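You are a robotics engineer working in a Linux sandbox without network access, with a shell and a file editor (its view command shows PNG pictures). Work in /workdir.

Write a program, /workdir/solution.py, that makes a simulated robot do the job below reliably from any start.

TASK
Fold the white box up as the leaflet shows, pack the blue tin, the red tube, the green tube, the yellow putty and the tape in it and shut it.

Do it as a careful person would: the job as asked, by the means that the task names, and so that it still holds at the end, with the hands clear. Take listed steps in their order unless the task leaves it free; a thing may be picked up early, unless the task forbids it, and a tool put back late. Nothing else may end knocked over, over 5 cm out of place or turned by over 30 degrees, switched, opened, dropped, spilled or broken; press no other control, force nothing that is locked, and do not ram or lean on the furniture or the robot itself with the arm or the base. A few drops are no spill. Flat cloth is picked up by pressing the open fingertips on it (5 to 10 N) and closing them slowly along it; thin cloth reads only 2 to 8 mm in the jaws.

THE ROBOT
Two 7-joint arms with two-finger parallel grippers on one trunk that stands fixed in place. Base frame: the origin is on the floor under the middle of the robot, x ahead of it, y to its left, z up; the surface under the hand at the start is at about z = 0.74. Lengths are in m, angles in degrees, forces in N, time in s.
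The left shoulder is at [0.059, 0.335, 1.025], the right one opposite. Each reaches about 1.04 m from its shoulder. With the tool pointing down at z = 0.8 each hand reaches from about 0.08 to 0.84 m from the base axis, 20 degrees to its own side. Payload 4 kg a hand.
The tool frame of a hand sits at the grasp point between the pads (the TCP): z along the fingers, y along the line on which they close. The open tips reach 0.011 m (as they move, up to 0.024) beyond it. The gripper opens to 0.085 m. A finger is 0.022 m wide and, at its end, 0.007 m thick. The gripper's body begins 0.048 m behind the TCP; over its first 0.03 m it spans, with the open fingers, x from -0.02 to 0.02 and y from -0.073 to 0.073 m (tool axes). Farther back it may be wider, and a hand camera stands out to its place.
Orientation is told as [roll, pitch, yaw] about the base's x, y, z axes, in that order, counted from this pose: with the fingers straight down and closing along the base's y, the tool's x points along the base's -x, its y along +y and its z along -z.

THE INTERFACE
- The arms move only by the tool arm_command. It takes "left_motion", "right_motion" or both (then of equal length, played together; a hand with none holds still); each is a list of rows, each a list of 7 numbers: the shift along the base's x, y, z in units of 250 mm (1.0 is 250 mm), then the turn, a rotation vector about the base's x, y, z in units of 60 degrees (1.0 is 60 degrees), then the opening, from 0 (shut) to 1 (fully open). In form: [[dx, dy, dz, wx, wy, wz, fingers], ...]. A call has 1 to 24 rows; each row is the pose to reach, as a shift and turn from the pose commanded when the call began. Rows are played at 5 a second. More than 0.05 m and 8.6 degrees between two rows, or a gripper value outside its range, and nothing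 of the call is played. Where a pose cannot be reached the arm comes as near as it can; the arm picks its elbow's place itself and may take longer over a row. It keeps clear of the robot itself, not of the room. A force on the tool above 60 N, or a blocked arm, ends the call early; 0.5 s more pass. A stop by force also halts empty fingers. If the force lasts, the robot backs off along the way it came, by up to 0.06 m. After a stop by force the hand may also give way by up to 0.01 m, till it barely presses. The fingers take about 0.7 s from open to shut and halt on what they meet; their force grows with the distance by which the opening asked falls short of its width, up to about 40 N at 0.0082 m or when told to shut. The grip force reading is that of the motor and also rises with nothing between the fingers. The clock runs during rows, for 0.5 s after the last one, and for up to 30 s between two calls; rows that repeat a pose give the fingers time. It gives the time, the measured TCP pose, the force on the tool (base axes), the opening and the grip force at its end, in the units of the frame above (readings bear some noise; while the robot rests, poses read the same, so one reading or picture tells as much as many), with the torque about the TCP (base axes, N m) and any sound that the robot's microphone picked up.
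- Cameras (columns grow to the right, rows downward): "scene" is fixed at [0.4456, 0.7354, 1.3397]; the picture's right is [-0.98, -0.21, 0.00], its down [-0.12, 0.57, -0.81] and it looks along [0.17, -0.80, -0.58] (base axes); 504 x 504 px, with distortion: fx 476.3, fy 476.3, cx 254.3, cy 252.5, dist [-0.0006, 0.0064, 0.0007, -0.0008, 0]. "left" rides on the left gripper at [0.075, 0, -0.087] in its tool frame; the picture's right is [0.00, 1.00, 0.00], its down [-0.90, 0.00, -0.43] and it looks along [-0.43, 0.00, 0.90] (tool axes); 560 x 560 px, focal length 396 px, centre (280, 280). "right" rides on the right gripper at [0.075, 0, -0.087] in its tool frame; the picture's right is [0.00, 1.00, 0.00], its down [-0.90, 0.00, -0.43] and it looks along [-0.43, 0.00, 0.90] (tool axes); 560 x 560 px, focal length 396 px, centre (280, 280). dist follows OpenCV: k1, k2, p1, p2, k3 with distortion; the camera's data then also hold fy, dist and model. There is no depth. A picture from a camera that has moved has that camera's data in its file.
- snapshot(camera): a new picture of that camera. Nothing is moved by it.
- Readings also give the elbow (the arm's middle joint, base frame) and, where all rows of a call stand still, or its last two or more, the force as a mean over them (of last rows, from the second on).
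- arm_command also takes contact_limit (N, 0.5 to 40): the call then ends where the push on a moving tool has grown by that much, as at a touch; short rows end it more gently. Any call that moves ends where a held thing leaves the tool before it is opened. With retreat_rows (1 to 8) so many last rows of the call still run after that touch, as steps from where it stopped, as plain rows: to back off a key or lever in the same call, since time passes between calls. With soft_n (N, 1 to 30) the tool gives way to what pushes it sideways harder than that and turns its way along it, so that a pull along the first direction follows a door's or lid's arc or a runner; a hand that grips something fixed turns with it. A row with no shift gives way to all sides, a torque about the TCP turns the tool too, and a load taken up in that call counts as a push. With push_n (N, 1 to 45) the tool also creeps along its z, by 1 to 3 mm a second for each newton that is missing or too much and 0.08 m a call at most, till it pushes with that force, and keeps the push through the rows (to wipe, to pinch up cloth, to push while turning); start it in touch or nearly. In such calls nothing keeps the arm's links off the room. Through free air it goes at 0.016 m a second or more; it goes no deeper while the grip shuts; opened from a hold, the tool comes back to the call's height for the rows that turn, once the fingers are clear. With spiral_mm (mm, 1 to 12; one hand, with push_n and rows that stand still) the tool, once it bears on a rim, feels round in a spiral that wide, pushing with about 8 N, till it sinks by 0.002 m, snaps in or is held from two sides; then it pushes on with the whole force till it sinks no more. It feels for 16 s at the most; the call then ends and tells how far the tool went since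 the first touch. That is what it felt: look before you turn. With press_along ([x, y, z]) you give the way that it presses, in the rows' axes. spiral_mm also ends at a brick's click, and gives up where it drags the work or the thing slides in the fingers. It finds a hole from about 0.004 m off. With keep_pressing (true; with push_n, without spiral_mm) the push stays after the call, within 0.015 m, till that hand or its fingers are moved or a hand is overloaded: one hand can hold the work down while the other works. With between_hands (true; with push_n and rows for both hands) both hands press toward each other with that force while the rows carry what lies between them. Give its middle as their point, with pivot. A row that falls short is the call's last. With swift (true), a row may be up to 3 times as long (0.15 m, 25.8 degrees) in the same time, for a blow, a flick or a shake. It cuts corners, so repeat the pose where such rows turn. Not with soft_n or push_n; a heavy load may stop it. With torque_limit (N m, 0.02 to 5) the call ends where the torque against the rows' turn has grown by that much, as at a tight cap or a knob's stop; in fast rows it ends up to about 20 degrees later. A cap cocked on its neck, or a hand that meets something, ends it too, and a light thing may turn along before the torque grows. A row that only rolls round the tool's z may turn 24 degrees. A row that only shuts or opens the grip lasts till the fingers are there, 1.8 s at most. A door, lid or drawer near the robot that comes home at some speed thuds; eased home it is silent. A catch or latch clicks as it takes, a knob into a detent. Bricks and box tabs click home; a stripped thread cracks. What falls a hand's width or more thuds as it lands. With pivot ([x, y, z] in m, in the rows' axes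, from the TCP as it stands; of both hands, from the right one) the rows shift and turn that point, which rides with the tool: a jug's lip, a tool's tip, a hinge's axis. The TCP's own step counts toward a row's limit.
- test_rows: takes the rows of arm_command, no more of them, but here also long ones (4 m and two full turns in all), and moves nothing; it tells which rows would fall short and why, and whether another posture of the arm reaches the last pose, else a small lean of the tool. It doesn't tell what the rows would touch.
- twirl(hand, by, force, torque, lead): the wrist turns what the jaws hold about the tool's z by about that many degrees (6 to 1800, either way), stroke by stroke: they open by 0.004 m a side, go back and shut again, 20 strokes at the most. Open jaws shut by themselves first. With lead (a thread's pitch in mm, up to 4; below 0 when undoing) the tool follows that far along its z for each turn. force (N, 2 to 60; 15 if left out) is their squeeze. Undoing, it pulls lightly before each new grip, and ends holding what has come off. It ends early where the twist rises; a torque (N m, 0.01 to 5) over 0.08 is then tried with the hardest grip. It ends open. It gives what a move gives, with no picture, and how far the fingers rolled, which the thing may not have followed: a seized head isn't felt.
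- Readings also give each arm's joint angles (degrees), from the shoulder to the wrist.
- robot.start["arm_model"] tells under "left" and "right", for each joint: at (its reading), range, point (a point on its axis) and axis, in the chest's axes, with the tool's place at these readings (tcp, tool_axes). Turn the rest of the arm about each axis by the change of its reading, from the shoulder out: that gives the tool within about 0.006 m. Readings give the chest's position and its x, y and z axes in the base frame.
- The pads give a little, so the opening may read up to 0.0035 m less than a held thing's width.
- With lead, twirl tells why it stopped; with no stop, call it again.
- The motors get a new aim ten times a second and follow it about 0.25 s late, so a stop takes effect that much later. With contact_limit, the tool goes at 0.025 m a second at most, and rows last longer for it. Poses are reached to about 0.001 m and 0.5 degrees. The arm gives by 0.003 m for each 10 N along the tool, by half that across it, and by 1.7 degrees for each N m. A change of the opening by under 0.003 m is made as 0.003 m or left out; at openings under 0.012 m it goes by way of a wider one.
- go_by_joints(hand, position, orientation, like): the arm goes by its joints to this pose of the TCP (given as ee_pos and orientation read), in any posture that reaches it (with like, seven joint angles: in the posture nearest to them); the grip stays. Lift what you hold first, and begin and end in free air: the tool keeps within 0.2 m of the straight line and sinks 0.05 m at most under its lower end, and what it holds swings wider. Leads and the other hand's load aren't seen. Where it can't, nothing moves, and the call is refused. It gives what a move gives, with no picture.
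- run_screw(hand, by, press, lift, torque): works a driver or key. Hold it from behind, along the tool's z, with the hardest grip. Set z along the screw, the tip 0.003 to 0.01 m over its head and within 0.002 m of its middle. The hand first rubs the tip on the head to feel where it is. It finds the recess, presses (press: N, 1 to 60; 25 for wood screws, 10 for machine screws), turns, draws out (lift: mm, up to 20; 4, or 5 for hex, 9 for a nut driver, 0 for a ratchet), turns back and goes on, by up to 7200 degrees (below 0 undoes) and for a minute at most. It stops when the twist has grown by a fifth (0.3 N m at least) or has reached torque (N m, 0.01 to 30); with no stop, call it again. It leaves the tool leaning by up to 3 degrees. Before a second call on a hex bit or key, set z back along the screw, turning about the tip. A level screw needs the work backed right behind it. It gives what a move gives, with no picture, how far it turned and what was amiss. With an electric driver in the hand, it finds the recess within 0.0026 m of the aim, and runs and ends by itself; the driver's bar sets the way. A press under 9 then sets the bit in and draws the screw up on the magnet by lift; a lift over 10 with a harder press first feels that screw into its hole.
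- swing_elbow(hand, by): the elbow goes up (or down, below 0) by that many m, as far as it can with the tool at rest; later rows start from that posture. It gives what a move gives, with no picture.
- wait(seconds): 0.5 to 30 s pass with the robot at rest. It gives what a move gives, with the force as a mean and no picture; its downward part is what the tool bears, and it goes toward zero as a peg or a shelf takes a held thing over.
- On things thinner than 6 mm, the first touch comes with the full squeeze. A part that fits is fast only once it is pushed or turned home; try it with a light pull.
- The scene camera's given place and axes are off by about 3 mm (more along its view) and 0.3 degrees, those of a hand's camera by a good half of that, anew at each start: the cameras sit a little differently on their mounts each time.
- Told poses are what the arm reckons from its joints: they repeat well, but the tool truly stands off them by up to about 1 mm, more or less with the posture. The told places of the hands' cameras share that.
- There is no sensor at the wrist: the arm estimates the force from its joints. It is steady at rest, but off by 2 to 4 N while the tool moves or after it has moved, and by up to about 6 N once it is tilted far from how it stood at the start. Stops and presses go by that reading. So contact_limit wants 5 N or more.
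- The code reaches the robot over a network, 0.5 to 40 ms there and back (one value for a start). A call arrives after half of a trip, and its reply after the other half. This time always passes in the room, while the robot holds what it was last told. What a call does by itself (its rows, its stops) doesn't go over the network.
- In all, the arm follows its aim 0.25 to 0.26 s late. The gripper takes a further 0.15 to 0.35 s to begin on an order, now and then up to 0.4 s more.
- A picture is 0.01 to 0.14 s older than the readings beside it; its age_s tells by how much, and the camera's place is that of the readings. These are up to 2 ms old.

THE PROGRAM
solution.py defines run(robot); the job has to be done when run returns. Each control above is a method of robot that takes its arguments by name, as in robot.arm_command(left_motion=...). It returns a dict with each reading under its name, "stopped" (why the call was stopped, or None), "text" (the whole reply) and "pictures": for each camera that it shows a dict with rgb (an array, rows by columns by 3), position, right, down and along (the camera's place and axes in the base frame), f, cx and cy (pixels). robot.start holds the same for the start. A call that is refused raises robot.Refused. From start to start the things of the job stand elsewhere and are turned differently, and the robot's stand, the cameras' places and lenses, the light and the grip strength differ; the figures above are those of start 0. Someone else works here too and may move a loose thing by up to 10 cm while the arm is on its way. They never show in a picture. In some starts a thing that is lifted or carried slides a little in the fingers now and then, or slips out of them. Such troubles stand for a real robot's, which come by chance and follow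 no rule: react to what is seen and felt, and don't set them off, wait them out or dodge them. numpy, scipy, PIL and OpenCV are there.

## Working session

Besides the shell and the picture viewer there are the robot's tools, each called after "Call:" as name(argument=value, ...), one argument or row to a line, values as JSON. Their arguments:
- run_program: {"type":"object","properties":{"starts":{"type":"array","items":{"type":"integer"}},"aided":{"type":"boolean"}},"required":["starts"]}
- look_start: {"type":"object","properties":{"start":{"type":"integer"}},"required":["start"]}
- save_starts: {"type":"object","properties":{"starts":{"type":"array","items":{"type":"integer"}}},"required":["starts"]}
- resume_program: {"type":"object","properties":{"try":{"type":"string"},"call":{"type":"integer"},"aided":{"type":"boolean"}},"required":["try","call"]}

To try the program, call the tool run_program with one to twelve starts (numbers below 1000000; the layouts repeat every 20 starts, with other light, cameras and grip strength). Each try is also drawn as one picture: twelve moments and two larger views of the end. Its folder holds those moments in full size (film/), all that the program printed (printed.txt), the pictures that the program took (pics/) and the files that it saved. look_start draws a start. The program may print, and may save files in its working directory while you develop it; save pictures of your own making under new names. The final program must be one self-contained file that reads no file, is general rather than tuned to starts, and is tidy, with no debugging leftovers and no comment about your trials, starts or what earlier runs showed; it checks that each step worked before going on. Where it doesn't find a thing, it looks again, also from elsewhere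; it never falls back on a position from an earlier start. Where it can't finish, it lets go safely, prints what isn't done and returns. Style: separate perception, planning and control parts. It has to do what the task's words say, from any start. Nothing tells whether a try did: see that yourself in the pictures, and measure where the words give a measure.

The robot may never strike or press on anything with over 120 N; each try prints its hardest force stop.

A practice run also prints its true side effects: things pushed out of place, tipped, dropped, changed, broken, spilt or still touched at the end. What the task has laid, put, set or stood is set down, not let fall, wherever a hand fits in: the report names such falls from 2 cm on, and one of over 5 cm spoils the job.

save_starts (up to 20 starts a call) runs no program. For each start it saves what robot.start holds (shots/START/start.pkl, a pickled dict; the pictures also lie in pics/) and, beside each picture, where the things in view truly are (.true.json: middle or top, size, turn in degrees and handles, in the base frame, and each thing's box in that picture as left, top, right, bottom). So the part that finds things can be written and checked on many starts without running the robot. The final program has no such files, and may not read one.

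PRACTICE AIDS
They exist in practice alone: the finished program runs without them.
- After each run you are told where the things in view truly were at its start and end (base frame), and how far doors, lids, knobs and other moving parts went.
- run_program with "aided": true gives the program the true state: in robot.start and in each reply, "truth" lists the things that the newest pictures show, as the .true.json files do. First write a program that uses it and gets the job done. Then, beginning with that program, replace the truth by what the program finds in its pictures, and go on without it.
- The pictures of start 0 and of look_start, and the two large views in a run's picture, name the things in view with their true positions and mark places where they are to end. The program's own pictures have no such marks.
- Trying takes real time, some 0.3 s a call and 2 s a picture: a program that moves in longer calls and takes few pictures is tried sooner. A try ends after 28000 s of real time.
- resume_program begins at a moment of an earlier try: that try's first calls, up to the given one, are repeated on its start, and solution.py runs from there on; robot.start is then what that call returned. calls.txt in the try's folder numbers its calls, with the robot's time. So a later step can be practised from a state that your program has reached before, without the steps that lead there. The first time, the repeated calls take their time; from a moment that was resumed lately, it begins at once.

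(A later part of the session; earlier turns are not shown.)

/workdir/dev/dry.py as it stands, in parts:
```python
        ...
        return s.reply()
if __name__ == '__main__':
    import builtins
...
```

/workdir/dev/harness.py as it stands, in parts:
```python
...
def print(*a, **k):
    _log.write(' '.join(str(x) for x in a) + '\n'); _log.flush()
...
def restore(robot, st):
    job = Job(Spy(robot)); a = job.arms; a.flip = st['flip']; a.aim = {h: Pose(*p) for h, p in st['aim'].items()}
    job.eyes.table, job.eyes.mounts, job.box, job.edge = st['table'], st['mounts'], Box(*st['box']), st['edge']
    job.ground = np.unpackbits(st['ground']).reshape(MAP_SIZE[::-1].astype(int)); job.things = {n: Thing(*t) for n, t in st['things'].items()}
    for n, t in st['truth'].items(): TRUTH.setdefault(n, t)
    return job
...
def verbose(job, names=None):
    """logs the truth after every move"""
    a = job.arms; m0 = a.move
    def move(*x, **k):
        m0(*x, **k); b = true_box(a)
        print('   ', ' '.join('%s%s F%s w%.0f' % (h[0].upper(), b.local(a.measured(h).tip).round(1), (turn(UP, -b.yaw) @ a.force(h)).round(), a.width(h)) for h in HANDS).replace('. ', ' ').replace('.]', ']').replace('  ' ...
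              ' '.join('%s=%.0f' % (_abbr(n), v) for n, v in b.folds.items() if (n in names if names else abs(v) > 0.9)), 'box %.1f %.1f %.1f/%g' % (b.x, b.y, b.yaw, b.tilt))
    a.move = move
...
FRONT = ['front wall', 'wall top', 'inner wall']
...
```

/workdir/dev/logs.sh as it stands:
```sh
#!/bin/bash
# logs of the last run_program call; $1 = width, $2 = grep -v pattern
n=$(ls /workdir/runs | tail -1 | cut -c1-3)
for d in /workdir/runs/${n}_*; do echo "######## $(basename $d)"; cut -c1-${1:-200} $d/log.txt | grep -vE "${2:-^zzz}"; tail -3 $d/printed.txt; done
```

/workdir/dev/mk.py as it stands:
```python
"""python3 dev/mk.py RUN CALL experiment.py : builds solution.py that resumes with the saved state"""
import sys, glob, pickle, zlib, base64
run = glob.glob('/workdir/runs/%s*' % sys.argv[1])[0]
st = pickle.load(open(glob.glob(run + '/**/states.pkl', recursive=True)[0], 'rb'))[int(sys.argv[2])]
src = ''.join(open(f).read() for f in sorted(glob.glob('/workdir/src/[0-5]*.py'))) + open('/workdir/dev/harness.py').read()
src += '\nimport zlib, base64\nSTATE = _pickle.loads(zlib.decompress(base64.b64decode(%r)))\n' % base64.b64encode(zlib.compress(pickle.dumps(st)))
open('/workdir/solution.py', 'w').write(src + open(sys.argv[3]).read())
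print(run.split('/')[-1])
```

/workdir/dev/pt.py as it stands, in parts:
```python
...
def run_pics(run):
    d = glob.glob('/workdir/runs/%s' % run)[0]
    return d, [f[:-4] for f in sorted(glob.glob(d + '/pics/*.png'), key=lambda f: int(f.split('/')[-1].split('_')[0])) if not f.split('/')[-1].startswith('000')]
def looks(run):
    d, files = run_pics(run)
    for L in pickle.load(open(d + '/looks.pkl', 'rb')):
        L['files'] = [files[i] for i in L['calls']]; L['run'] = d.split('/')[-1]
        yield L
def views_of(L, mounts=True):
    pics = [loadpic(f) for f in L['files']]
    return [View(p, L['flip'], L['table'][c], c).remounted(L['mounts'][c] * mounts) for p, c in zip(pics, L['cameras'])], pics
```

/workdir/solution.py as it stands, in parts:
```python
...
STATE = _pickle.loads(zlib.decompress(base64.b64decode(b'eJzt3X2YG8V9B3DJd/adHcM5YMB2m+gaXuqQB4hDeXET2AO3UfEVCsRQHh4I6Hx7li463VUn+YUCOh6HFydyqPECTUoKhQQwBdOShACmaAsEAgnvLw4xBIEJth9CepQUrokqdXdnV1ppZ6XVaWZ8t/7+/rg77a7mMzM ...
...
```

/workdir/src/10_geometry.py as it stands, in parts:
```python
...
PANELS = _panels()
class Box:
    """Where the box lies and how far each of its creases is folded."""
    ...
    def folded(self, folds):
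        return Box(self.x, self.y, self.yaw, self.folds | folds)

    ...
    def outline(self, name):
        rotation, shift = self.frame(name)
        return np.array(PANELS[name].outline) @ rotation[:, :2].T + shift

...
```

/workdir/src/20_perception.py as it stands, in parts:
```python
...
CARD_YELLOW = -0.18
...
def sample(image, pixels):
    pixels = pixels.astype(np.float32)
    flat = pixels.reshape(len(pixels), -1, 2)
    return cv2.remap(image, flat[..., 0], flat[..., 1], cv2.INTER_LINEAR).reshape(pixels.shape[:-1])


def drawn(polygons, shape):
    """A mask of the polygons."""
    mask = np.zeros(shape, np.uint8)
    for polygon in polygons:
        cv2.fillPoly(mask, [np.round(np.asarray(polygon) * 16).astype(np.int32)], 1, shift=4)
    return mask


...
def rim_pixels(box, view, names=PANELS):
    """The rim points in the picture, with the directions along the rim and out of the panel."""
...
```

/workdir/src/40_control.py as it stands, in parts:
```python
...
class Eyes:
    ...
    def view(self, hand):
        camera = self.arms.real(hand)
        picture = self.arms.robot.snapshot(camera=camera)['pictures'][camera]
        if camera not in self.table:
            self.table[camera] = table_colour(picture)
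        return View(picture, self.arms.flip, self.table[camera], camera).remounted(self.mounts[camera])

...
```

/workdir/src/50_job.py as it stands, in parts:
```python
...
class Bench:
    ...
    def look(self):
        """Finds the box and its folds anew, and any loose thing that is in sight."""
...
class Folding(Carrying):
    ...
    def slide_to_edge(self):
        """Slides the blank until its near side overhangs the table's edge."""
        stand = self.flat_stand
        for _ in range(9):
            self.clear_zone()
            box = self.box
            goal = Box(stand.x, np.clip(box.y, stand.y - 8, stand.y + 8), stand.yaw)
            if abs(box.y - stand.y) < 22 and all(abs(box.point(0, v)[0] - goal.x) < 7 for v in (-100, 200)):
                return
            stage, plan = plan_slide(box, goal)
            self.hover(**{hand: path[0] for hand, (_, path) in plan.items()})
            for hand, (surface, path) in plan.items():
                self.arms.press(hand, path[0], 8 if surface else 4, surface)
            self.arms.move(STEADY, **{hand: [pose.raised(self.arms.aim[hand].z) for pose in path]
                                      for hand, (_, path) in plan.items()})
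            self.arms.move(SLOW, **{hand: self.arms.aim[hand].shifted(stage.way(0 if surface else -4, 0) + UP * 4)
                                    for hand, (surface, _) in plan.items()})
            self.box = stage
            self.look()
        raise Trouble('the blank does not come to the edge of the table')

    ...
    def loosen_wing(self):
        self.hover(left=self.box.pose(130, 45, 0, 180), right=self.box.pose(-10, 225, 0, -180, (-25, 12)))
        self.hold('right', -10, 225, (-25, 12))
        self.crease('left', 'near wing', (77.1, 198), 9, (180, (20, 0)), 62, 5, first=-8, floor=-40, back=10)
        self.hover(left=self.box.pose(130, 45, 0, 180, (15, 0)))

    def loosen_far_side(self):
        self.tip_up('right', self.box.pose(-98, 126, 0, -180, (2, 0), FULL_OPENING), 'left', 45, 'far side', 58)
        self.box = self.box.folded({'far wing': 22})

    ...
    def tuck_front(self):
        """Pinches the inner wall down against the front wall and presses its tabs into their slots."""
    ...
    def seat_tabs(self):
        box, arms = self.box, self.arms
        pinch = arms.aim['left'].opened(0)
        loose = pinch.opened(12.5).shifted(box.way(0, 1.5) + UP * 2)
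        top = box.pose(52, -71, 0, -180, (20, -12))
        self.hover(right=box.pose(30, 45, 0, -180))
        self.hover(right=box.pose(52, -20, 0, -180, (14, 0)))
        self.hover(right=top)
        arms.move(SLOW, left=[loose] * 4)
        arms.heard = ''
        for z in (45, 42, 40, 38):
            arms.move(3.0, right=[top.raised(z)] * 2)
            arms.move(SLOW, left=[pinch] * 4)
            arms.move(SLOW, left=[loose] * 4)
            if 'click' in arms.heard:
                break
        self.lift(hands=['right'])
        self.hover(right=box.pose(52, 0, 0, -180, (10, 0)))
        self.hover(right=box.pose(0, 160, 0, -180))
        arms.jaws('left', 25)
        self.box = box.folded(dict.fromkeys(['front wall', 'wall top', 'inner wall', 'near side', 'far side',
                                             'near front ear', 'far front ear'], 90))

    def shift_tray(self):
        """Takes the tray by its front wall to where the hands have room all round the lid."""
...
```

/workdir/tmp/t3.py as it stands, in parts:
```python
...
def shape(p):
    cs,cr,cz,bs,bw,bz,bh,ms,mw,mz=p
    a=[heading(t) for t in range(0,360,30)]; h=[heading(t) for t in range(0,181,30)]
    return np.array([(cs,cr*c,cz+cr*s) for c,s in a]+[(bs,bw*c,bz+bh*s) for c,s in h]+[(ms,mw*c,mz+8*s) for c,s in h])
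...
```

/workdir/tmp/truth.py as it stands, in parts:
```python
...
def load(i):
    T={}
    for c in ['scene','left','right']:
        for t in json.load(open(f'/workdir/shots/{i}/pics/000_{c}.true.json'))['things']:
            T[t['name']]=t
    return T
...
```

```bash
cd /workdir && dev/logs.sh 200 | tail -n +3
```

```text
    L[-42.6 -84.5 114.3] F[1 2 2] w80 R[-2.1 32.4 1.7] F[ 3 1 24] w0 FRONT=50 TOP=24 INNER=67 box 347.4 17.1 180.4/0
    L[-42.4 -40.9 52.4] F[ 1 -1 2] w81 R[-1.9 32.4 1.7] F[ 2 1 23] w0 FRONT=84 TOP=23 INNER=67 box 347.6 17.3 180.4/0
    L[-41.1 -60.6 41.5] F[-0 -2 3] w43 R[-2 32.5 1.7] F[ 2 1 23] w0 FRONT=84 TOP=26 INNER=74 box 347.6 17.3 180.4/0
    L[-41.1 -61.9 36.9] F[ 1 -0 2] w37 R[-2 32.3 1.7] F[ 2 1 23] w0 FRONT=85 TOP=30 INNER=88 box 347.6 17.3 180.4/0
    L[-41.8 -64.7 32.7] F[2 2 5] w28 R[-1.9 32.3 1.7] F[ 2 1 23] w0 FRONT=88 TOP=34 INNER=104 box 347.7 17.2 180.4/0
    L[-42.8 -70.2 24.1] F[0 3 6] w14 R[-2.1 32.2 1.7] F[ 2 1 23] w0 FRONT=90 TOP=44 INNER=124 box 347.6 17.2 180.4/0
    L[-42.7 -72.7 20 ] F[-1 5 3] w8 R[-2 32.2 1.7] F[ 2 0 23] w0 FRONT=91 TOP=54 INNER=124 box 347.6 17.3 180.4/0
    L[-42.8 -72.8 19.8] F[-0 1 3] w8 R[-1.9 36.7 74.9] F[-0 -1 -0] w0 FRONT=90 TOP=57 INNER=122 box 346.7 19.8 180.4/0
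    L[-43 -72.8 19.8] F[-0 1 3] w8 R[28 45.9 74.9] F[-0 -0 1] w0 FRONT=90 TOP=58 INNER=122 box 346.5 19.8 180.4/0
    L[-43 -72.7 19.8] F[-0 1 3] w8 R[ 50.7 -19.1 74.5] F[ 1 1 -1] w0 FRONT=90 TOP=58 INNER=122 box 346.5 19.8 180.4/0
    L[-43.1 -72.7 19.8] F[-0 1 3] w8 R[ 50.1 -69.5 74.9] F[ 0 0 -2] w0 FRONT=90 TOP=58 INNER=122 box 346.5 19.8 180.4/0
    L[-42.9 -70.7 21.9] F[-0 1 2] w13 R[ 51.8 -69.1 74.9] F[-0 1 0] w0 FRONT=90 TOP=52 INNER=119 box 347.2 20.5 180.3/0
    L[-42.6 -71.8 21.5] F[-1 -1 1] w13 R[ 51.5 -69.8 53.7] F[ 1 4 18] w0 FRONT=89 TOP=72 INNER=100 box 347.0 20.0 180.0/2
    L[-43.4 -72.8 20.7] F[-1 -0 5] w8 R[ 50.1 -68.2 53.3] F[ 2 5 17] w0 FRONT=90 TOP=73 INNER=107 box 346.0 20.0 180.0/1
    L[-42.1 -72.3 21.7] F[ 0 -1 2] w12 R[ 51.3 -68.7 52.7] F[ 1 3 16] w0 FRONT=90 TOP=81 INNER=98 box 346.0 20.0 179.0/2
   !! heard: click, click
    L[-42.2 -72.7 21.7] F[-1 -2 1] w12 R[ 51.3 -69.6 52.2] F[ 3 3 21] w0 FRONT=90 TOP=84 INNER=95 box 346.0 20.0 179.0/3
    L[-42.3 -73.6 19.9] F[ 0 -1 2] w8 R[ 51.1 -67.5 52 ] F[ 3 5 20] w0 FRONT=90 TOP=84 INNER=96 box 346.0 20.0 179.0/1
    L[-41.7 -72.9 21 ] F[ 1 -2 1] w12 R[ 50.9 -69.5 52 ] F[ 2 4 20] w0 FRONT=90 TOP=84 INNER=96 box 346.0 20.0 179.0/3
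    L[-41.8 -72.6 21.3] F[0 0 2] w12 R[ 51.6 -69.1 75.1] F[ 1 -1 -2] w0 FRONT=90 TOP=83 INNER=96 box 346.3 19.7 179.5/0
    L[-42 -72.5 21.5] F[0 0 2] w12 R[49.6 1.8 74.3] F[ 0 -1 0] w0 FRONT=90 TOP=83 INNER=96 box 346.0 19.8 179.3/0
    L[-42.4 -72 21.7] F[ 0 -0 3] w12 R[ -6.9 161 74.4] F[ 1 -0 -0] w0 FRONT=90 TOP=83 INNER=96 box 345.8 20.0 179.2/0
    L[-42.3 -72 21.6] F[ 0 -0 3] w25 R[ -6.8 160.5 74.2] F[-0 -0 0] w0 FRONT=90 TOP=83 INNER=96 box 345.8 20.0 179.2/0
```

```bash
cd /workdir && python3 - <<'E'
p='src/50_job.py'; s=open(p).read()
s=s.replace("for z in (45, 42, 40, 38):","for z in (38, 36, 35):")
open(p,'w').write(s)
E
cat > dev/e4.py <<'E'

def run(robot):
    job = restore(robot, STATE); verbose(job, FRONT)
    b = job.box; job.box = Box(b.x, b.y + 3, b.yaw, b.folds)
    try: job.tuck_front(); job.look(); job.shift_tray(); job.look()
    except Trouble: pass
E
python3 dev/mk.py 038_start2 259 dev/e4.py
```

```text
038_start2
```

Call:
resume_program(
  try="038_start2",
  call=259,
  aided=true,
)

```text
start 2: the program ran to its end; ended at 598 s after 48 calls; force stops 0; side effects: none; picture: runs/045_start2/film.png
truly, at the start (base frame, m): white box middle [0.392, -0.035, 0.741], turned -1.0 degrees; blue tin middle [0.469, 0.357, 0.749], turned -51.0 degrees; white box inside top [0.392, -0.034, 0.742], turned -1.0 degrees; red tube middle [0.319, 0.32, 0.748], turned 2.0 degrees; green tube middle [0.426, -0.308, 0.748], turned 13.0 degrees; yellow putty middle [0.531, -0.31, 0.748], turned 142.0 degrees; tape middle [0.615, -0.345, 0.749], turned 118.0 degrees; white box right back ear middle [0.498, 0.063, 0.741], turned to 0.0 degrees (shut 90.0, open 0.0); white box back wall middle [0.393, 0.065, 0.741], turned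 to -0.0 degrees (shut 90.0, open 0.0); white box right lid wing middle [0.49, 0.163, 0.741], turned to 0.0 degrees (shut 90.0, open 0.0); white box lid middle [0.394, 0.16, 0.741], turned to 0.0 degrees (shut 90.0, open 0.0); white box right front ear middle [0.496, -0.138, 0.741], turned to -0.0 degrees (shut 90.0, open 0.0); white box inner wall middle [0.39, -0.189, 0.741], turned to -0.0 degrees (shut 90.0, open 0.0); white box wall top middle [0.39, -0.162, 0.741], turned to -0.0 degrees (shut 90.0, open 0.0); white box right side middle [0.498, -0.036, 0.741], turned to -0.0 degrees (shut 90.0, open 0.0); white box front wall middle [0.391, -0.135, 0.741], turned to -0.0 degrees (shut 90.0, open 0.0)
truly, at the end (base frame, m): white box middle [0.378, -0.085, 0.741], turned 0.0 degrees; blue tin middle [0.469, 0.357, 0.749], turned -51.0 degrees; white box inside top [0.378, -0.083, 0.743], turned 0.0 degrees; red tube middle [0.321, 0.357, 0.748], turned 0.0 degrees; green tube middle [0.426, -0.308, 0.748], turned 13.0 degrees; yellow putty middle [0.531, -0.31, 0.748], turned 142.0 degrees; tape middle [0.615, -0.345, 0.749], turned 118.0 degrees; white box wall top middle [0.378, -0.158, 0.79], turned to 87.0 degrees (shut 90.0, open 0.0); white box inner wall middle [0.378, -0.155, 0.766], turned to 92.2 degrees (shut 90.0, open 0.0); white box front wall middle [0.378, -0.161, 0.766], turned to 89.4 degrees (shut 90.0, open 0.0); white box right front ear middle [0.431, -0.157, 0.766], turned to 89.6 degrees (shut 90.0, open 0.0); white box left front ear middle [0.326, -0.158, 0.766], turned to 89.6 degrees (shut 90.0, open 0.0); white box right side middle [0.459, -0.084, 0.766], turned to 89.2 degrees (shut 90.0, open 0.0); white box left lid wing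 middle [0.284, 0.113, 0.752], turned to 34.4 degrees (shut 90.0, open 0.0); white box left back ear middle [0.322, -0.01, 0.766], turned to 83.6 degrees (shut 90.0, open 0.0); white box lid middle [0.377, 0.111, 0.741], turned to 0.0 degrees (shut 90.0, open 0.0)
truly, parts that move: white box right back ear turns from 90 (shut) to 0 (open) degrees: 0 at the start, 0 to 82.3 on the way, 82.1 at the end; white box back wall turns from 90 (shut) to 0 (open) degrees: -0 at the start, -0 to 0.3 on the way, -0 at the end; white box right lid wing turns from 90 (shut) to 0 (open) degrees: 0 at the start, 0 to 0 on the way, 0 at the end; white box lid turns from 90 (shut) to 0 (open) degrees: 0 at the start, 0 to 0 on the way, 0 at the end; white box right front ear turns from 90 (shut) to 0 (open) degrees: -0 at the start, -0 to 91 on the way, 89.6 at the end; white box inner wall turns from 90 (shut) to 0 (open) degrees: -0 at the start, -0 to 123.5 on the way, 92.2 at the end; white box wall top turns from 90 (shut) to 0 (open) degrees: -0 at the start, -0 to 90.1 on the way, 87 at the end; white box right side turns from 90 (shut) to 0 (open) degrees: -0 at the start, -0 to 89.2 on the way, 89.2 at the end
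```

```bash
cd /workdir && dev/logs.sh 200 | tail -n +13
```

```text
    L[-41.7 -72.4 20.3] F[1 1 2] w8 R[27.6 45.9 73.2] F[-0 -1 -0] w0 FRONT=90 TOP=56 INNER=122 box 348.3 16.4 180.1/0
    L[-41.8 -72.4 20.3] F[0 0 2] w8 R[ 50.4 -19.1 74 ] F[-1 1 -1] w0 FRONT=90 TOP=57 INNER=122 box 348.3 16.3 180.1/0
    L[-41.8 -72.4 20.3] F[1 0 2] w8 R[ 51.7 -69.7 73.9] F[ 0 0 -1] w0 FRONT=90 TOP=57 INNER=122 box 348.2 16.7 180.1/0
    L[-41.9 -70.2 22.3] F[1 0 2] w14 R[ 51.7 -69.4 73.3] F[ 1 -0 -1] w0 FRONT=90 TOP=50 INNER=119 box 348.5 17.5 180.1/0
    L[-41.7 -72.7 22.4] F[-0 -2 3] w13 R[ 51.2 -70.1 52.8] F[ 4 9 34] w0 FRONT=89 TOP=73 INNER=101 box 347.0 16.0 179.0/3
    L[-42.1 -73.8 21.5] F[-0 -2 5] w9 R[ 51.3 -69.1 52.2] F[ 5 9 32] w0 FRONT=90 TOP=80 INNER=100 box 347.0 16.0 179.0/2
   !! heard: click, click
    L[-40.6 -74.9 21.4] F[-1 -2 2] w13 R[ 52 -71.4 51.1] F[ 3 4 29] w0 FRONT=90 TOP=90 INNER=90 box 347.0 16.0 178.0/6
    L[-41.3 -72.5 22.6] F[0 0 3] w12 R[ 52.7 -68.9 73.4] F[ 1 -0 -1] w0 FRONT=89 TOP=89 INNER=90 box 347.4 16.3 179.0/0
    L[-41.5 -72.4 22.7] F[0 0 2] w12 R[50 0.7 74.1] F[ 0 0 -0] w0 FRONT=89 TOP=89 INNER=90 box 347.1 16.3 178.9/0
    L[-41.6 -72.3 22.7] F[0 1 2] w12 R[ -7.1 160 73.9] F[-1 -2 0] w0 FRONT=89 TOP=89 INNER=90 box 346.9 16.3 178.7/0
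    L[-41.6 -72.3 22.7] F[0 0 2] w24 R[ -8.2 159.7 73.1] F[ 0 -1 0] w0 FRONT=89 TOP=89 INNER=90 box 346.9 16.3 178.7/0
    L[-41.5 -72.3 75 ] F[1 1 0] w24 R[ -8.2 159.7 73.1] F[ 0 -1 0] w0 FRONT=89 TOP=89 INNER=90 box 346.9 16.3 178.7/0
    L[-41.7 -72.5 170.3] F[1 1 2] w24 R[ -8.5 160 168.6] F[ 0 1 -1] w0 FRONT=89 TOP=89 INNER=90 box 346.9 16.3 178.7/0
    L[-24.3 -75.4 259.9] F[2 0 0] w85 R[ 15.1 186.2 258.4] F[-1 -0 -0] w85 FRONT=89 TOP=89 INNER=90 box 346.6 16.3 178.5/0
  look true 97 16 178.5/0 err [-0.2 -1.5 -0. ] FRONT=89 TOP=89 INNER=90 FLAP=15(29) NS=89 NFE=90 NBE=84 NW=34 FS=89 FFE=90 FBE=82 FW=23(0) t=580
== shift_tray call 35
    L[-42.3 -70.8 74.6] F[1 1 2] w25 R[ 14.9 186.1 258.4] F[-0 0 0] w85 FRONT=89 TOP=89 INNER=90 box 346.6 16.3 178.5/0
    L[-41.6 -72.1 23.6] F[ 2 -0 1] w8 R[ 14.8 185 258.4] F[-0 0 0] w85 FRONT=90 TOP=89 INNER=92 box 346.6 15.2 178.4/0
    L[-41.3 -77.6 23.5] F[1 0 2] w8 R[ 16.7 257 258.4] F[-0 0 0] w85 FRONT=90 TOP=89 INNER=92 box 370.6 84.4 173.9/0
    L[-41.3 -77.5 23.5] F[1 0 2] w25 R[ 16.7 257 258.4] F[-0 -0 0] w85 FRONT=89 TOP=87 INNER=92 box 370.6 84.4 173.9/0
    L[-41.9 -78.2 75.5] F[1 0 1] w25 R[ 16.8 257 258.4] F[-0 0 0] w85 FRONT=89 TOP=87 INNER=92 box 370.6 84.4 173.9/0
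    L[-41.7 -78.6 170.2] F[ 1 -0 1] w25 R[ 16.7 257 258.3] F[-1 0 0] w85 FRONT=89 TOP=87 INNER=92 box 370.6 84.4 173.9/0
    L[-24.8 -75.3 260 ] F[2 1 0] w85 R[ 21.7 185.7 259.2] F[-0 0 -0] w85 FRONT=89 TOP=87 INNER=92 box 377.6 84.7 179.3/0
  look true 128 85 179.3/0 err [ 0.2 -0.6  0.6] FRONT=89 TOP=87 INNER=92 FLAP=15(29) NS=89 NFE=90 NBE=84 NW=34 FS=89 FFE=90 FBE=82 FW=23(0) t=598
```

```bash
cd /workdir && cat > tmp/t7.py <<'E'
exec(open('/workdir/dev/pt.py').read())
from PIL import Image
ims=[]
for run,steps_ in (('038_start14',('fold_sides','fold_ears','tuck_front')),('037_start9',('fold_lid_flaps','shut_lid'))):
    Ls=[L for L in looks(run) if L['kind']=='box']
    print(run,[L['step'] for L in Ls])
    for st in steps_:
        L=[L for L in Ls if L['step']==st][0]
        v,p=views_of(L)
        ims.append(np.vstack([np.clip(q['rgb']*(170/np.percentile(q['rgb'],85)),0,255).astype(np.uint8) for q in p]))
W=np.hstack(ims); Image.fromarray(W).resize((W.shape[1]*2//3,W.shape[0]*2//3),Image.LANCZOS).save('tmp/m.png')
E
python3 tmp/t7.py
```

```text
038_start14 ['', '', '', '', '', 'loosen_wing', 'loosen_far_side', 'loosen_far_side', 'loosen_far_side', 'loosen_flap', 'loosen_flap', 'loosen_flap', 'loosen_inner_wall', 'loosen_inner_wall', 'fold_sides', 'fold_ears', 'tuck_front', 'shift_tray', 'fold_lid_flaps', 'pack', 'shut_lid', 'shut_lid', 'shut_lid']Traceback (most recent call last):
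  File "/workdir/tmp/t7.py", line 5, in <module>
    Ls=[L for L in looks(run) if L['kind']=='box']
                   ~~~~~^^^^^
  File "<string>", line 23, in looks
IndexError: list index out of range
```

View /workdir/tmp/m.png

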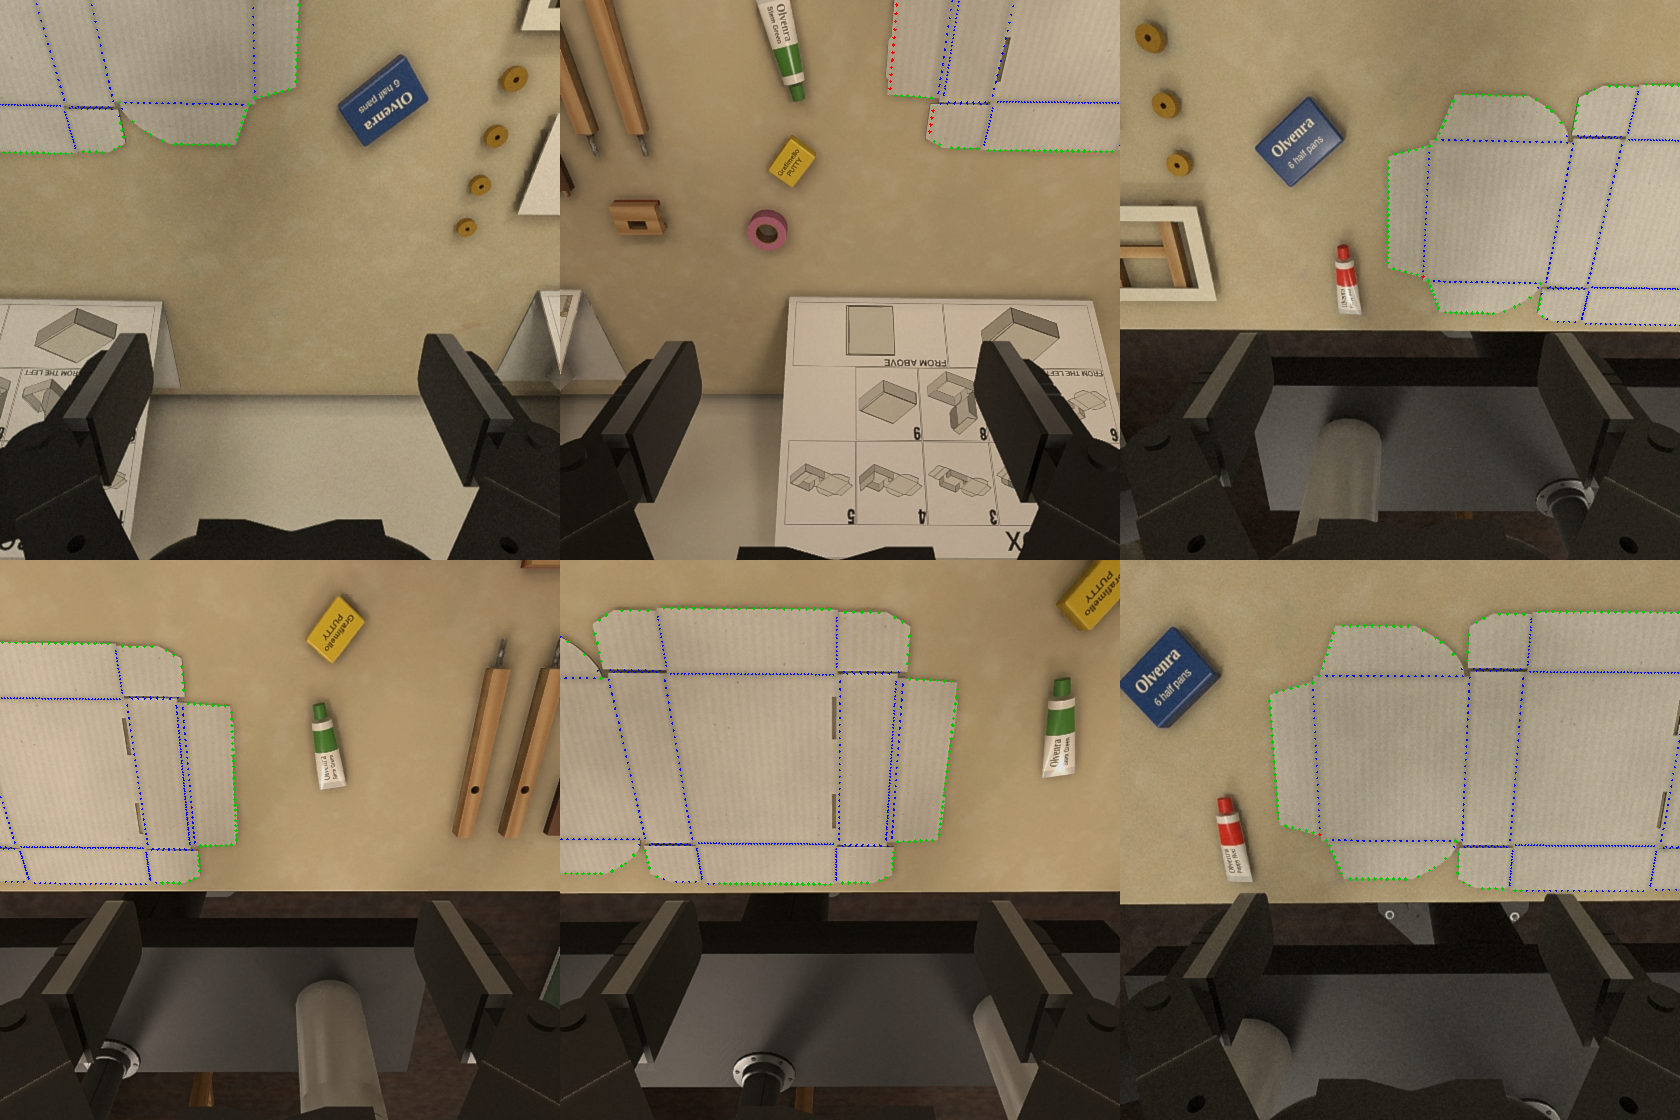

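```bash
cd /workdir && ls runs/037_start9/pics | head -5; ls runs/037_start9/pics | wc -l; python3 - <<'E'
import pickle
L=pickle.load(open('/workdir/runs/037_start9/looks.pkl','rb'))
print([(l['step'],l['kind'],l['calls']) for l in L])
E
ls runs/037_start9/pics/*.png | xargs -n1 basename | tr '\n' ' '; du -sh runs; df -h /workdir | tail -1
```

```text
343_left.json
343_left.png
344_right.json
344_right.png
354_left.json
68
[('tuck_front', 'box', [23, 24]), ('shift_tray', 'box', [34, 35]), ('fold_lid_flaps', 'box', [76, 77]), ('pack', 'thing', [82]), ('pack', 'thing', [92]), ('pack', 'thing', [98]), ('pack', 'thing', [108]), ('pack', 'thing', [114]), ('pack', 'box', [127, 128]), ('pack', 'thing', [133]), ('pack', 'thing', [142]), ('pack', 'thing', [153]), ('pack', 'thing', [159]), ('pack', 'thing', [169]), ('pack', 'thing', [175]), ('pack', 'box', [188, 189]), ('pack', 'thing', [194]), ('pack', 'thing', [204]), ('pack', 'thing', [215]), ('pack', 'box', [220, 221]), ('shut_lid', 'box', [244, 245])]
343_left.png 344_right.png 354_left.png 355_right.png 400_left.png 401_right.png 406_left.png 416_left.png 422_left.png 433_left.png 439_right.png 445_scene.png 452_left.png 453_right.png 458_right.png 461_left.png 462_right.png 467_right.png 479_right.png 485_right.png 495_right.png 501_right.png 508_scene.png 515_left.png 516_right.png 521_right.png 524_left.png 525_right.png 531_right.png 543_right.png 548_left.png 549_right.png 573_left.png 574_right.png 337M	runs
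/dev/vda        252G  1.8G   80G   3% /
```

```bash
cd /workdir && python3 - <<'E'
p='dev/pt.py'; s=open(p).read()
s=s.replace("""        L['files'] = [files[i] for i in L['calls']]; L['run']""","""        L['files'] = [files[i] for i in L['calls']] if not run.startswith('037') else [glob.glob(d + '/pics/%d_*.png' % (i + 320))[0][:-4] for i in L['calls']]; L['run']""")
open(p,'w').write(s)
E
python3 tmp/t7.py
```

```text
038_start14 ['', '', '', '', '', 'loosen_wing', 'loosen_far_side', 'loosen_far_side', 'loosen_far_side', 'loosen_flap', 'loosen_flap', 'loosen_flap', 'loosen_inner_wall', 'loosen_inner_wall', 'fold_sides', 'fold_ears', 'tuck_front', 'shift_tray', 'fold_lid_flaps', 'pack', 'shut_lid', 'shut_lid', 'shut_lid']Traceback (most recent call last):
  File "/workdir/tmp/t7.py", line 5, in <module>
    Ls=[L for L in looks(run) if L['kind']=='box']
                   ~~~~~^^^^^
  File "<string>", line 23, in looks
IndexError: list index out of range
```

View /workdir/tmp/m.png

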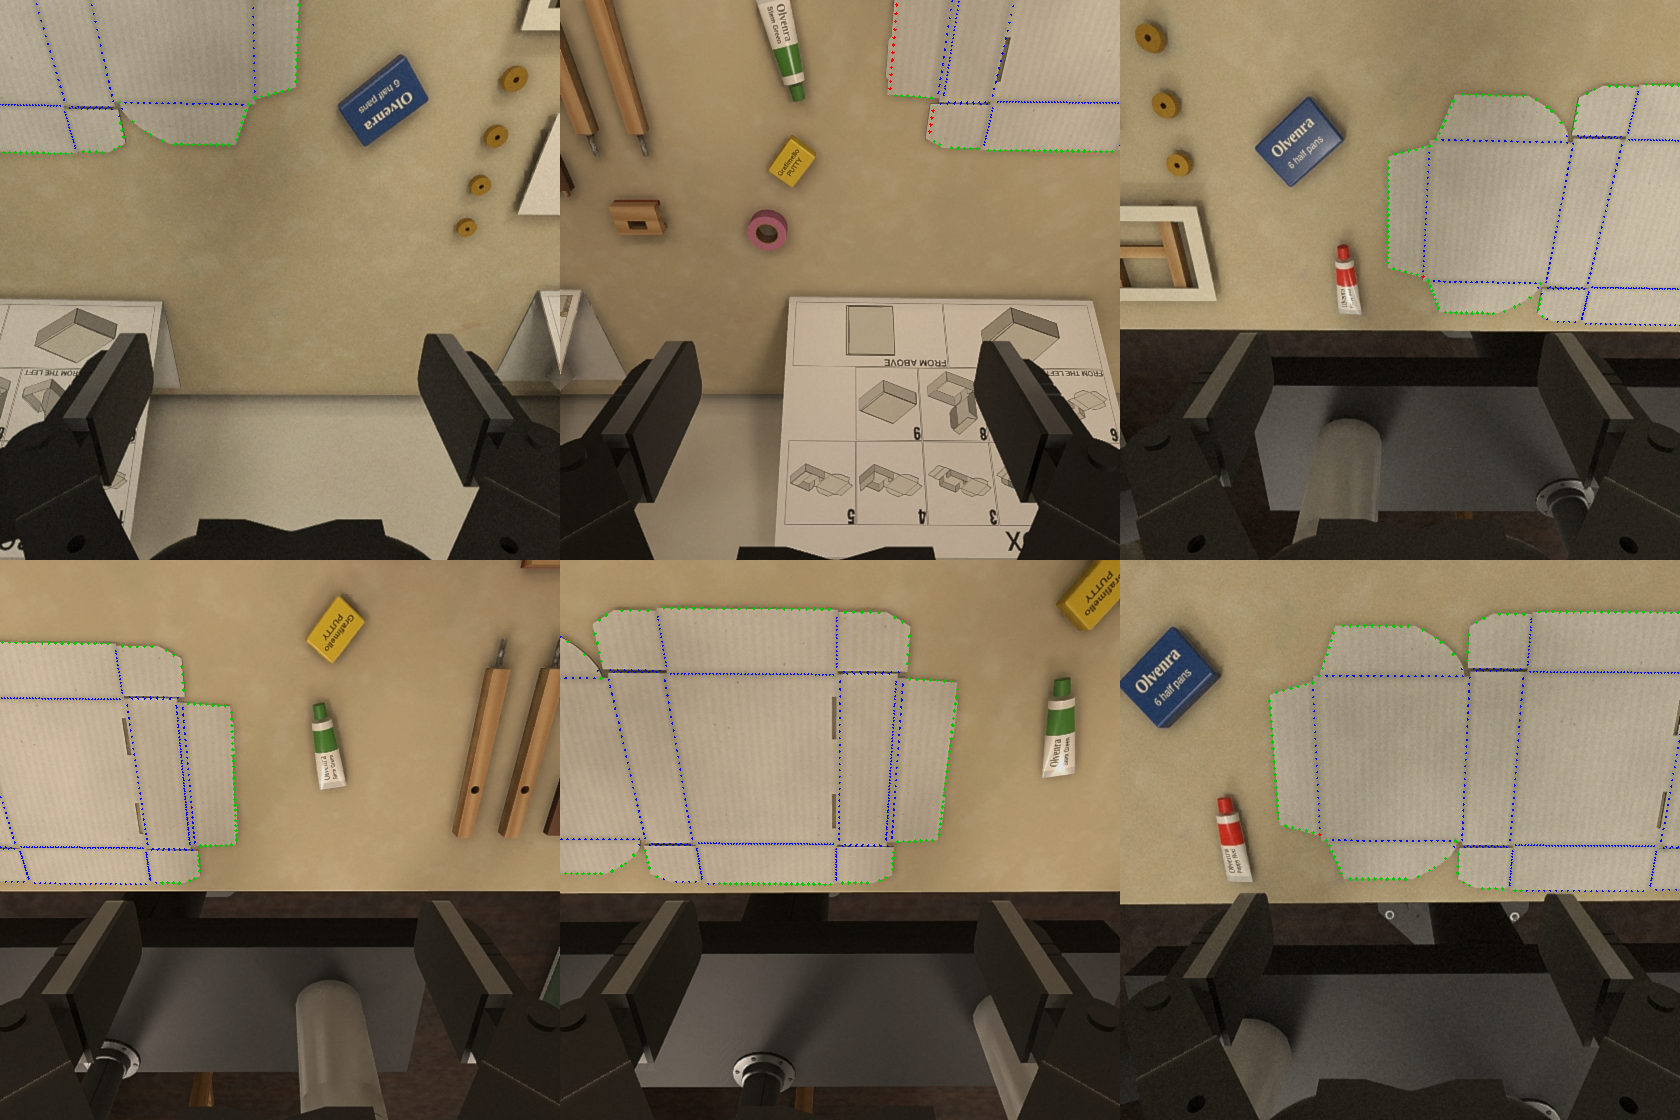

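```bash
cd /workdir && python3 - <<'E'
p='dev/pt.py'; s=open(p).read()
s=s[:s.index('def looks')]+'''def looks(run):
    d, files = run_pics(run)
    Ls = pickle.load(open(d + '/looks.pkl', 'rb'))
    if run.startswith('037'):
        num = {int(f.split('/')[-1].split('_')[0]): f for f in files if 'scene' not in f}; off = 320
        for L in Ls:
            while not all(i + off in num and num[i + off].endswith(c) for i, c in zip(L['calls'], L['cameras'])): off += 1
            L['files'] = [num[i + off] for i in L['calls']]
    for L in Ls:
        if 'files' not in L: L['files'] = [files[i] for i in L['calls']]
        L['run'] = d.split('/')[-1]
        yield L
'''+s[s.index('def views_of'):]
open(p,'w').write(s)
E
timeout 100 python3 tmp/t7.py
```

```text
038_start14 ['', '', '', '', '', 'loosen_wing', 'loosen_far_side', 'loosen_far_side', 'loosen_far_side', 'loosen_flap', 'loosen_flap', 'loosen_flap', 'loosen_inner_wall', 'loosen_inner_wall', 'fold_sides', 'fold_ears', 'tuck_front', 'shift_tray', 'fold_lid_flaps', 'pack', 'shut_lid', 'shut_lid', 'shut_lid']
037_start9 ['tuck_front', 'shift_tray', 'fold_lid_flaps', 'pack', 'pack', 'pack', 'shut_lid']
```

View /workdir/tmp/m.png

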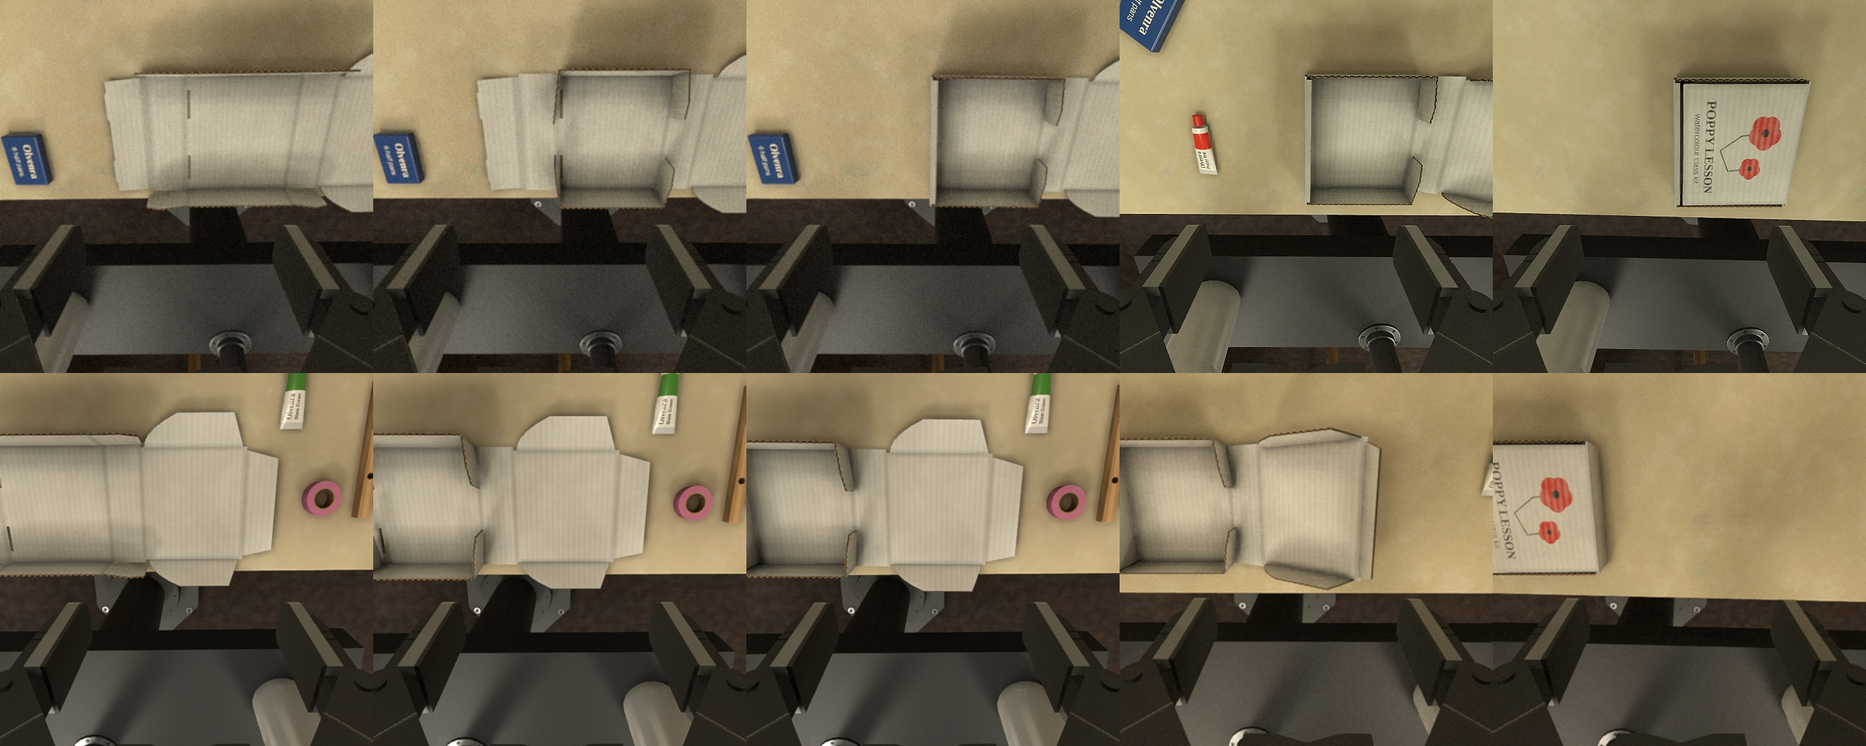

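```bash
cd /workdir && cat > tmp/t8.py <<'E'
exec(open('/workdir/dev/pt.py').read())
def carried(name):
    return [name] + [n for c, p in PANELS.items() if p.parent == name for n in carried(c)]
def edge_strength(box, view, names):
    pixels, along, out = rim_pixels(box, view, names)
    lines = pixels[:, None] + out[:, None] * np.arange(-3, 3.5, 1.0)[:, None]
    profile = np.mean([sample(view.white, lines + along[:, None] * side) for side in (-3, -1, 1, 3)], axis=0)
    seen = sample(view.clear, lines).min(axis=1) > 0.99
    fall = np.abs(profile[:, 2:] - profile[:, :-2]) @ [0.5, 1, 1, 1, .5]
    return np.sum(np.minimum(fall, CAP) * seen)
CAP = 0.15
def scan(views, box, name):
    angles = np.arange(-15, 111, 3)
    sc = np.array([sum(edge_strength(box.folded({name: a}), v, carried(name)) for v in views) for a in angles])
    return angles, sc
STEP = dict(loosen_wing=['near wing'], loosen_far_side=['far side', 'far wing'], loosen_flap=['flap'], loosen_inner_wall=['inner wall'], fold_sides=['near side', 'far side', 'near front ear', 'far front ear', 'near back ear', 'far back ear'],
  fold_ears=['near front ear', 'far front ear', 'near back ear', 'far back ear'], tuck_front=['front wall', 'inner wall'], fold_lid_flaps=['back wall', 'lid', 'near wing', 'far wing', 'flap'], shut_lid=['lid'])
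STEP['']=['near wing', 'far side', 'flap', 'inner wall']
if __name__ == '__main__':
  for run in ('035_start9', '037_start9', '038_start14', '038_start2'):
    done = set()
    try: Ls = list(looks(run))
    except Exception as e: print(run, e); continue
    for L in Ls[::1]:
        if L['kind'] != 'box' or L['step'] in done or L['step'] not in STEP: continue
        done.add(L['step']); views, pics = views_of(L); t = Box(*L['true']); b = Box(*L['found'][:3], t.folds)
        out = []
        for n in STEP[L['step']]:
            a, sc = scan(views, b, n); best = a[sc.argmax()]; far = np.abs(a - best) > 12
            out.append('%s %.0f:%d (%.2f@%d)' % (''.join(w[0] for w in n.split()) if ' ' in n else n, t.folds[n], best, (sc[far].max() - sc.min()) / (sc.max() - sc.min()), a[far][sc[far].argmax()]))
        print(run, L['step'], ' | '.join(out))
E
time timeout 500 python3 tmp/t8.py
```

```text
035_start9 list index out of range
037_start9 tuck_front fw 89:93 (0.30@108) | iw 95:93 (0.54@75)
037_start9 fold_lid_flaps bw 21:21 (0.66@42) | lid 9:9 (0.65@105) | nw 88:90 (0.36@75) | fw 86:87 (0.36@102) | flap 54:51 (0.30@69)
037_start9 shut_lid lid 92:87 (0.59@69)
038_start14  nw 0:3 (0.80@45) | fs 0:-3 (0.90@12) | flap 0:-6 (1.00@9) | iw 0:-3 (0.81@33)
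038_start14 loosen_wing nw 34:18 (0.94@42)
038_start14 loosen_far_side fs 24:27 (0.49@-15) | fw 22:15 (0.95@0)
038_start14 loosen_flap flap 17:6 (1.00@21)
038_start14 loosen_inner_wall iw 17:24 (0.71@9)
038_start14 fold_sides ns 86:87 (0.30@108) | fs 85:87 (0.19@72) | nfe -8:96 (0.63@-9) | ffe -1:0 (0.56@93) | nbe -8:-9 (0.51@6) | fbe -1:0 (0.13@-15)
038_start14 fold_ears nfe 84:93 (0.49@78) | ffe 83:81 (0.58@6) | nbe 84:3 (0.94@84) | fbe 84:87 (0.78@0)
038_start14 tuck_front fw 89:93 (0.28@108) | iw 95:93 (0.47@78)
038_start14 fold_lid_flaps bw 30:21 (0.64@-6) | lid 0:-15 (0.89@99) | nw 88:108 (0.68@93) | fw 86:96 (0.16@-12) | flap 54:69 (0.38@102)
038_start14 shut_lid lid -2:108 (0.80@-6)
038_start2  nw 0:-3 (0.89@12) | fs 0:-3 (0.97@12) | flap 0:-6 (1.00@9) | iw 0:0 (0.84@27)
038_start2 loosen_wing nw 35:18 (0.83@42)
038_start2 loosen_far_side fs 24:24 (0.53@9) | fw 22:15 (0.95@30)
038_start2 loosen_flap flap 15:9 (1.00@24)
038_start2 loosen_inner_wall iw 17:21 (0.75@36)
038_start2 fold_sides ns 87:87 (0.22@108) | fs 86:87 (0.21@102) | nfe -12:93 (0.71@-12) | ffe -8:-9 (0.73@96) | nbe -12:-12 (0.73@3) | fbe -8:-6 (0.24@9)
038_start2 fold_ears nfe 85:93 (0.56@78) | ffe 82:81 (0.74@96) | nbe 84:84 (0.85@3) | fbe 82:84 (0.79@0)
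038_start2 tuck_front fw 50:90 (0.80@48) | iw 68:69 (0.57@30)
real	0m2.302s
user	0m2.219s
sys	0m0.226s
```

```bash
cd /workdir && cat > tmp/t9.py <<'E'
exec(open('/workdir/tmp/t8.py').read().split("if __name__")[0])
def cardness(view):
    yellow, light = view.colour[..., 0], view.colour[..., 2]
    return np.where(light > LIGHT, np.clip(2 * yellow / CARD_YELLOW - 1, -1, 1), -1) * view.clear
LIGHT = -1.1
def cover(box, view, card):
    return card[drawn([view.pixels(box.outline(n)) for n in PANELS], card.shape) > 0].sum()
def scan(views, box, name):
    angles = np.arange(-15, 111, 3); cards = [cardness(v) for v in views]
    return angles, np.array([sum(cover(box.folded({name: a}), v, c) for v, c in zip(views, cards)) for a in angles])
if __name__ == '__main__':
  ims = []
  for run in ('037_start9', '038_start14', '038_start2'):
    done = set()
    for L in looks(run):
        if L['kind'] != 'box' or L['step'] in done or L['step'] not in STEP: continue
        done.add(L['step']); views, pics = views_of(L); t = Box(*L['true']); b = Box(*L['found'][:3], t.folds)
        out = []
        for n in STEP[L['step']]:
            a, sc = scan(views, b, n); best = a[sc.argmax()]; ok = a[sc > sc.max() - 100]
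            out.append('%s %.0f:%d [%d,%d] %.0f' % (''.join(w[0] for w in n.split()) if ' ' in n else n, t.folds[n], best, ok.min(), ok.max(), sc.max() - np.interp(t.folds[n], a, sc)))
        print(run, L['step'], ' | '.join(out))
        if (run[-2:], L['step']) in (('t9', 'fold_lid_flaps'), ('t9', 'shut_lid'), ('14', 'fold_ears'), ('t2', 'fold_sides')): ims.append(np.vstack([cardness(v)[:350] for v in views]))
  cv2.imwrite('tmp/m.png', cv2.resize(np.hstack(ims) * 127 + 128, None, fx=0.6, fy=0.6, interpolation=cv2.INTER_AREA))
E
time timeout 500 python3 tmp/t9.py
```

```text
037_start9 tuck_front fw 89:90 [90,108] 86 | iw 95:-6 [-15,102] 0
037_start9 fold_lid_flaps bw 21:21 [21,21] 50 | lid 9:9 [9,9] 38 | nw 88:93 [93,93] 406 | fw 86:87 [87,87] 237 | flap 54:54 [54,54] 8
037_start9 shut_lid lid 92:90 [87,108] 0
038_start14  nw 0:6 [3,24] 137 | fs 0:0 [-3,3] 2 | flap 0:0 [-6,36] 4 | iw 0:0 [-3,3] 0
038_start14 loosen_wing nw 34:27 [15,39] 26
038_start14 loosen_far_side fs 24:30 [30,30] 798 | fw 22:24 [15,30] 25
038_start14 loosen_flap flap 17:30 [3,36] 47
038_start14 loosen_inner_wall iw 17:24 [15,33] 70
038_start14 fold_sides ns 86:90 [90,90] 515 | fs 85:87 [87,87] 1029 | nfe -8:-6 [-12,0] 15 | ffe -1:63 [3,108] 143 | nbe -8:-6 [-9,-3] 72 | fbe -1:3 [0,6] 188
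038_start14 fold_ears nfe 84:90 [63,108] 43 | ffe 83:87 [9,108] 2 | nbe 84:90 [75,108] 28 | fbe 84:108 [36,108] 8
038_start14 tuck_front fw 89:90 [90,108] 62 | iw 95:-6 [-15,105] 0
038_start14 fold_lid_flaps bw 30:-15 [-15,-15] 8599 | lid 0:9 [9,9] 2931 | nw 88:108 [108,108] 1519 | fw 86:99 [99,108] 1734 | flap 54:72 [72,72] 3742
038_start14 shut_lid lid -2:-6 [-6,-6] 1179
038_start2  nw 0:15 [3,27] 156 | fs 0:3 [0,6] 25 | flap 0:0 [-6,36] 1 | iw 0:0 [-3,6] 0
038_start2 loosen_wing nw 35:24 [18,36] 40
038_start2 loosen_far_side fs 24:30 [30,30] 724 | fw 22:27 [21,30] 32
038_start2 loosen_flap flap 15:30 [3,36] 19
038_start2 loosen_inner_wall iw 17:30 [15,33] 74
038_start2 fold_sides ns 87:90 [90,90] 785 | fs 86:87 [87,87] 465 | nfe -12:-9 [-12,-6] 40 | ffe -8:60 [-6,108] 140 | nbe -12:-9 [-12,-6] 57 | fbe -8:-3 [-6,-3] 177
038_start2 fold_ears nfe 85:90 [54,108] 14 | ffe 82:81 [6,108] 0 | nbe 84:93 [75,108] 49 | fbe 82:108 [33,108] 4
038_start2 tuck_front fw 50:51 [51,51] 52 | iw 68:66 [63,81] 3[ WARN:0@3.740] global loadsave.cpp:1063 imwrite_ Unsupported depth image for selected encoder is fallbacked to CV_8U.

real	0m3.914s
user	0m3.859s
sys	0m0.232s
```

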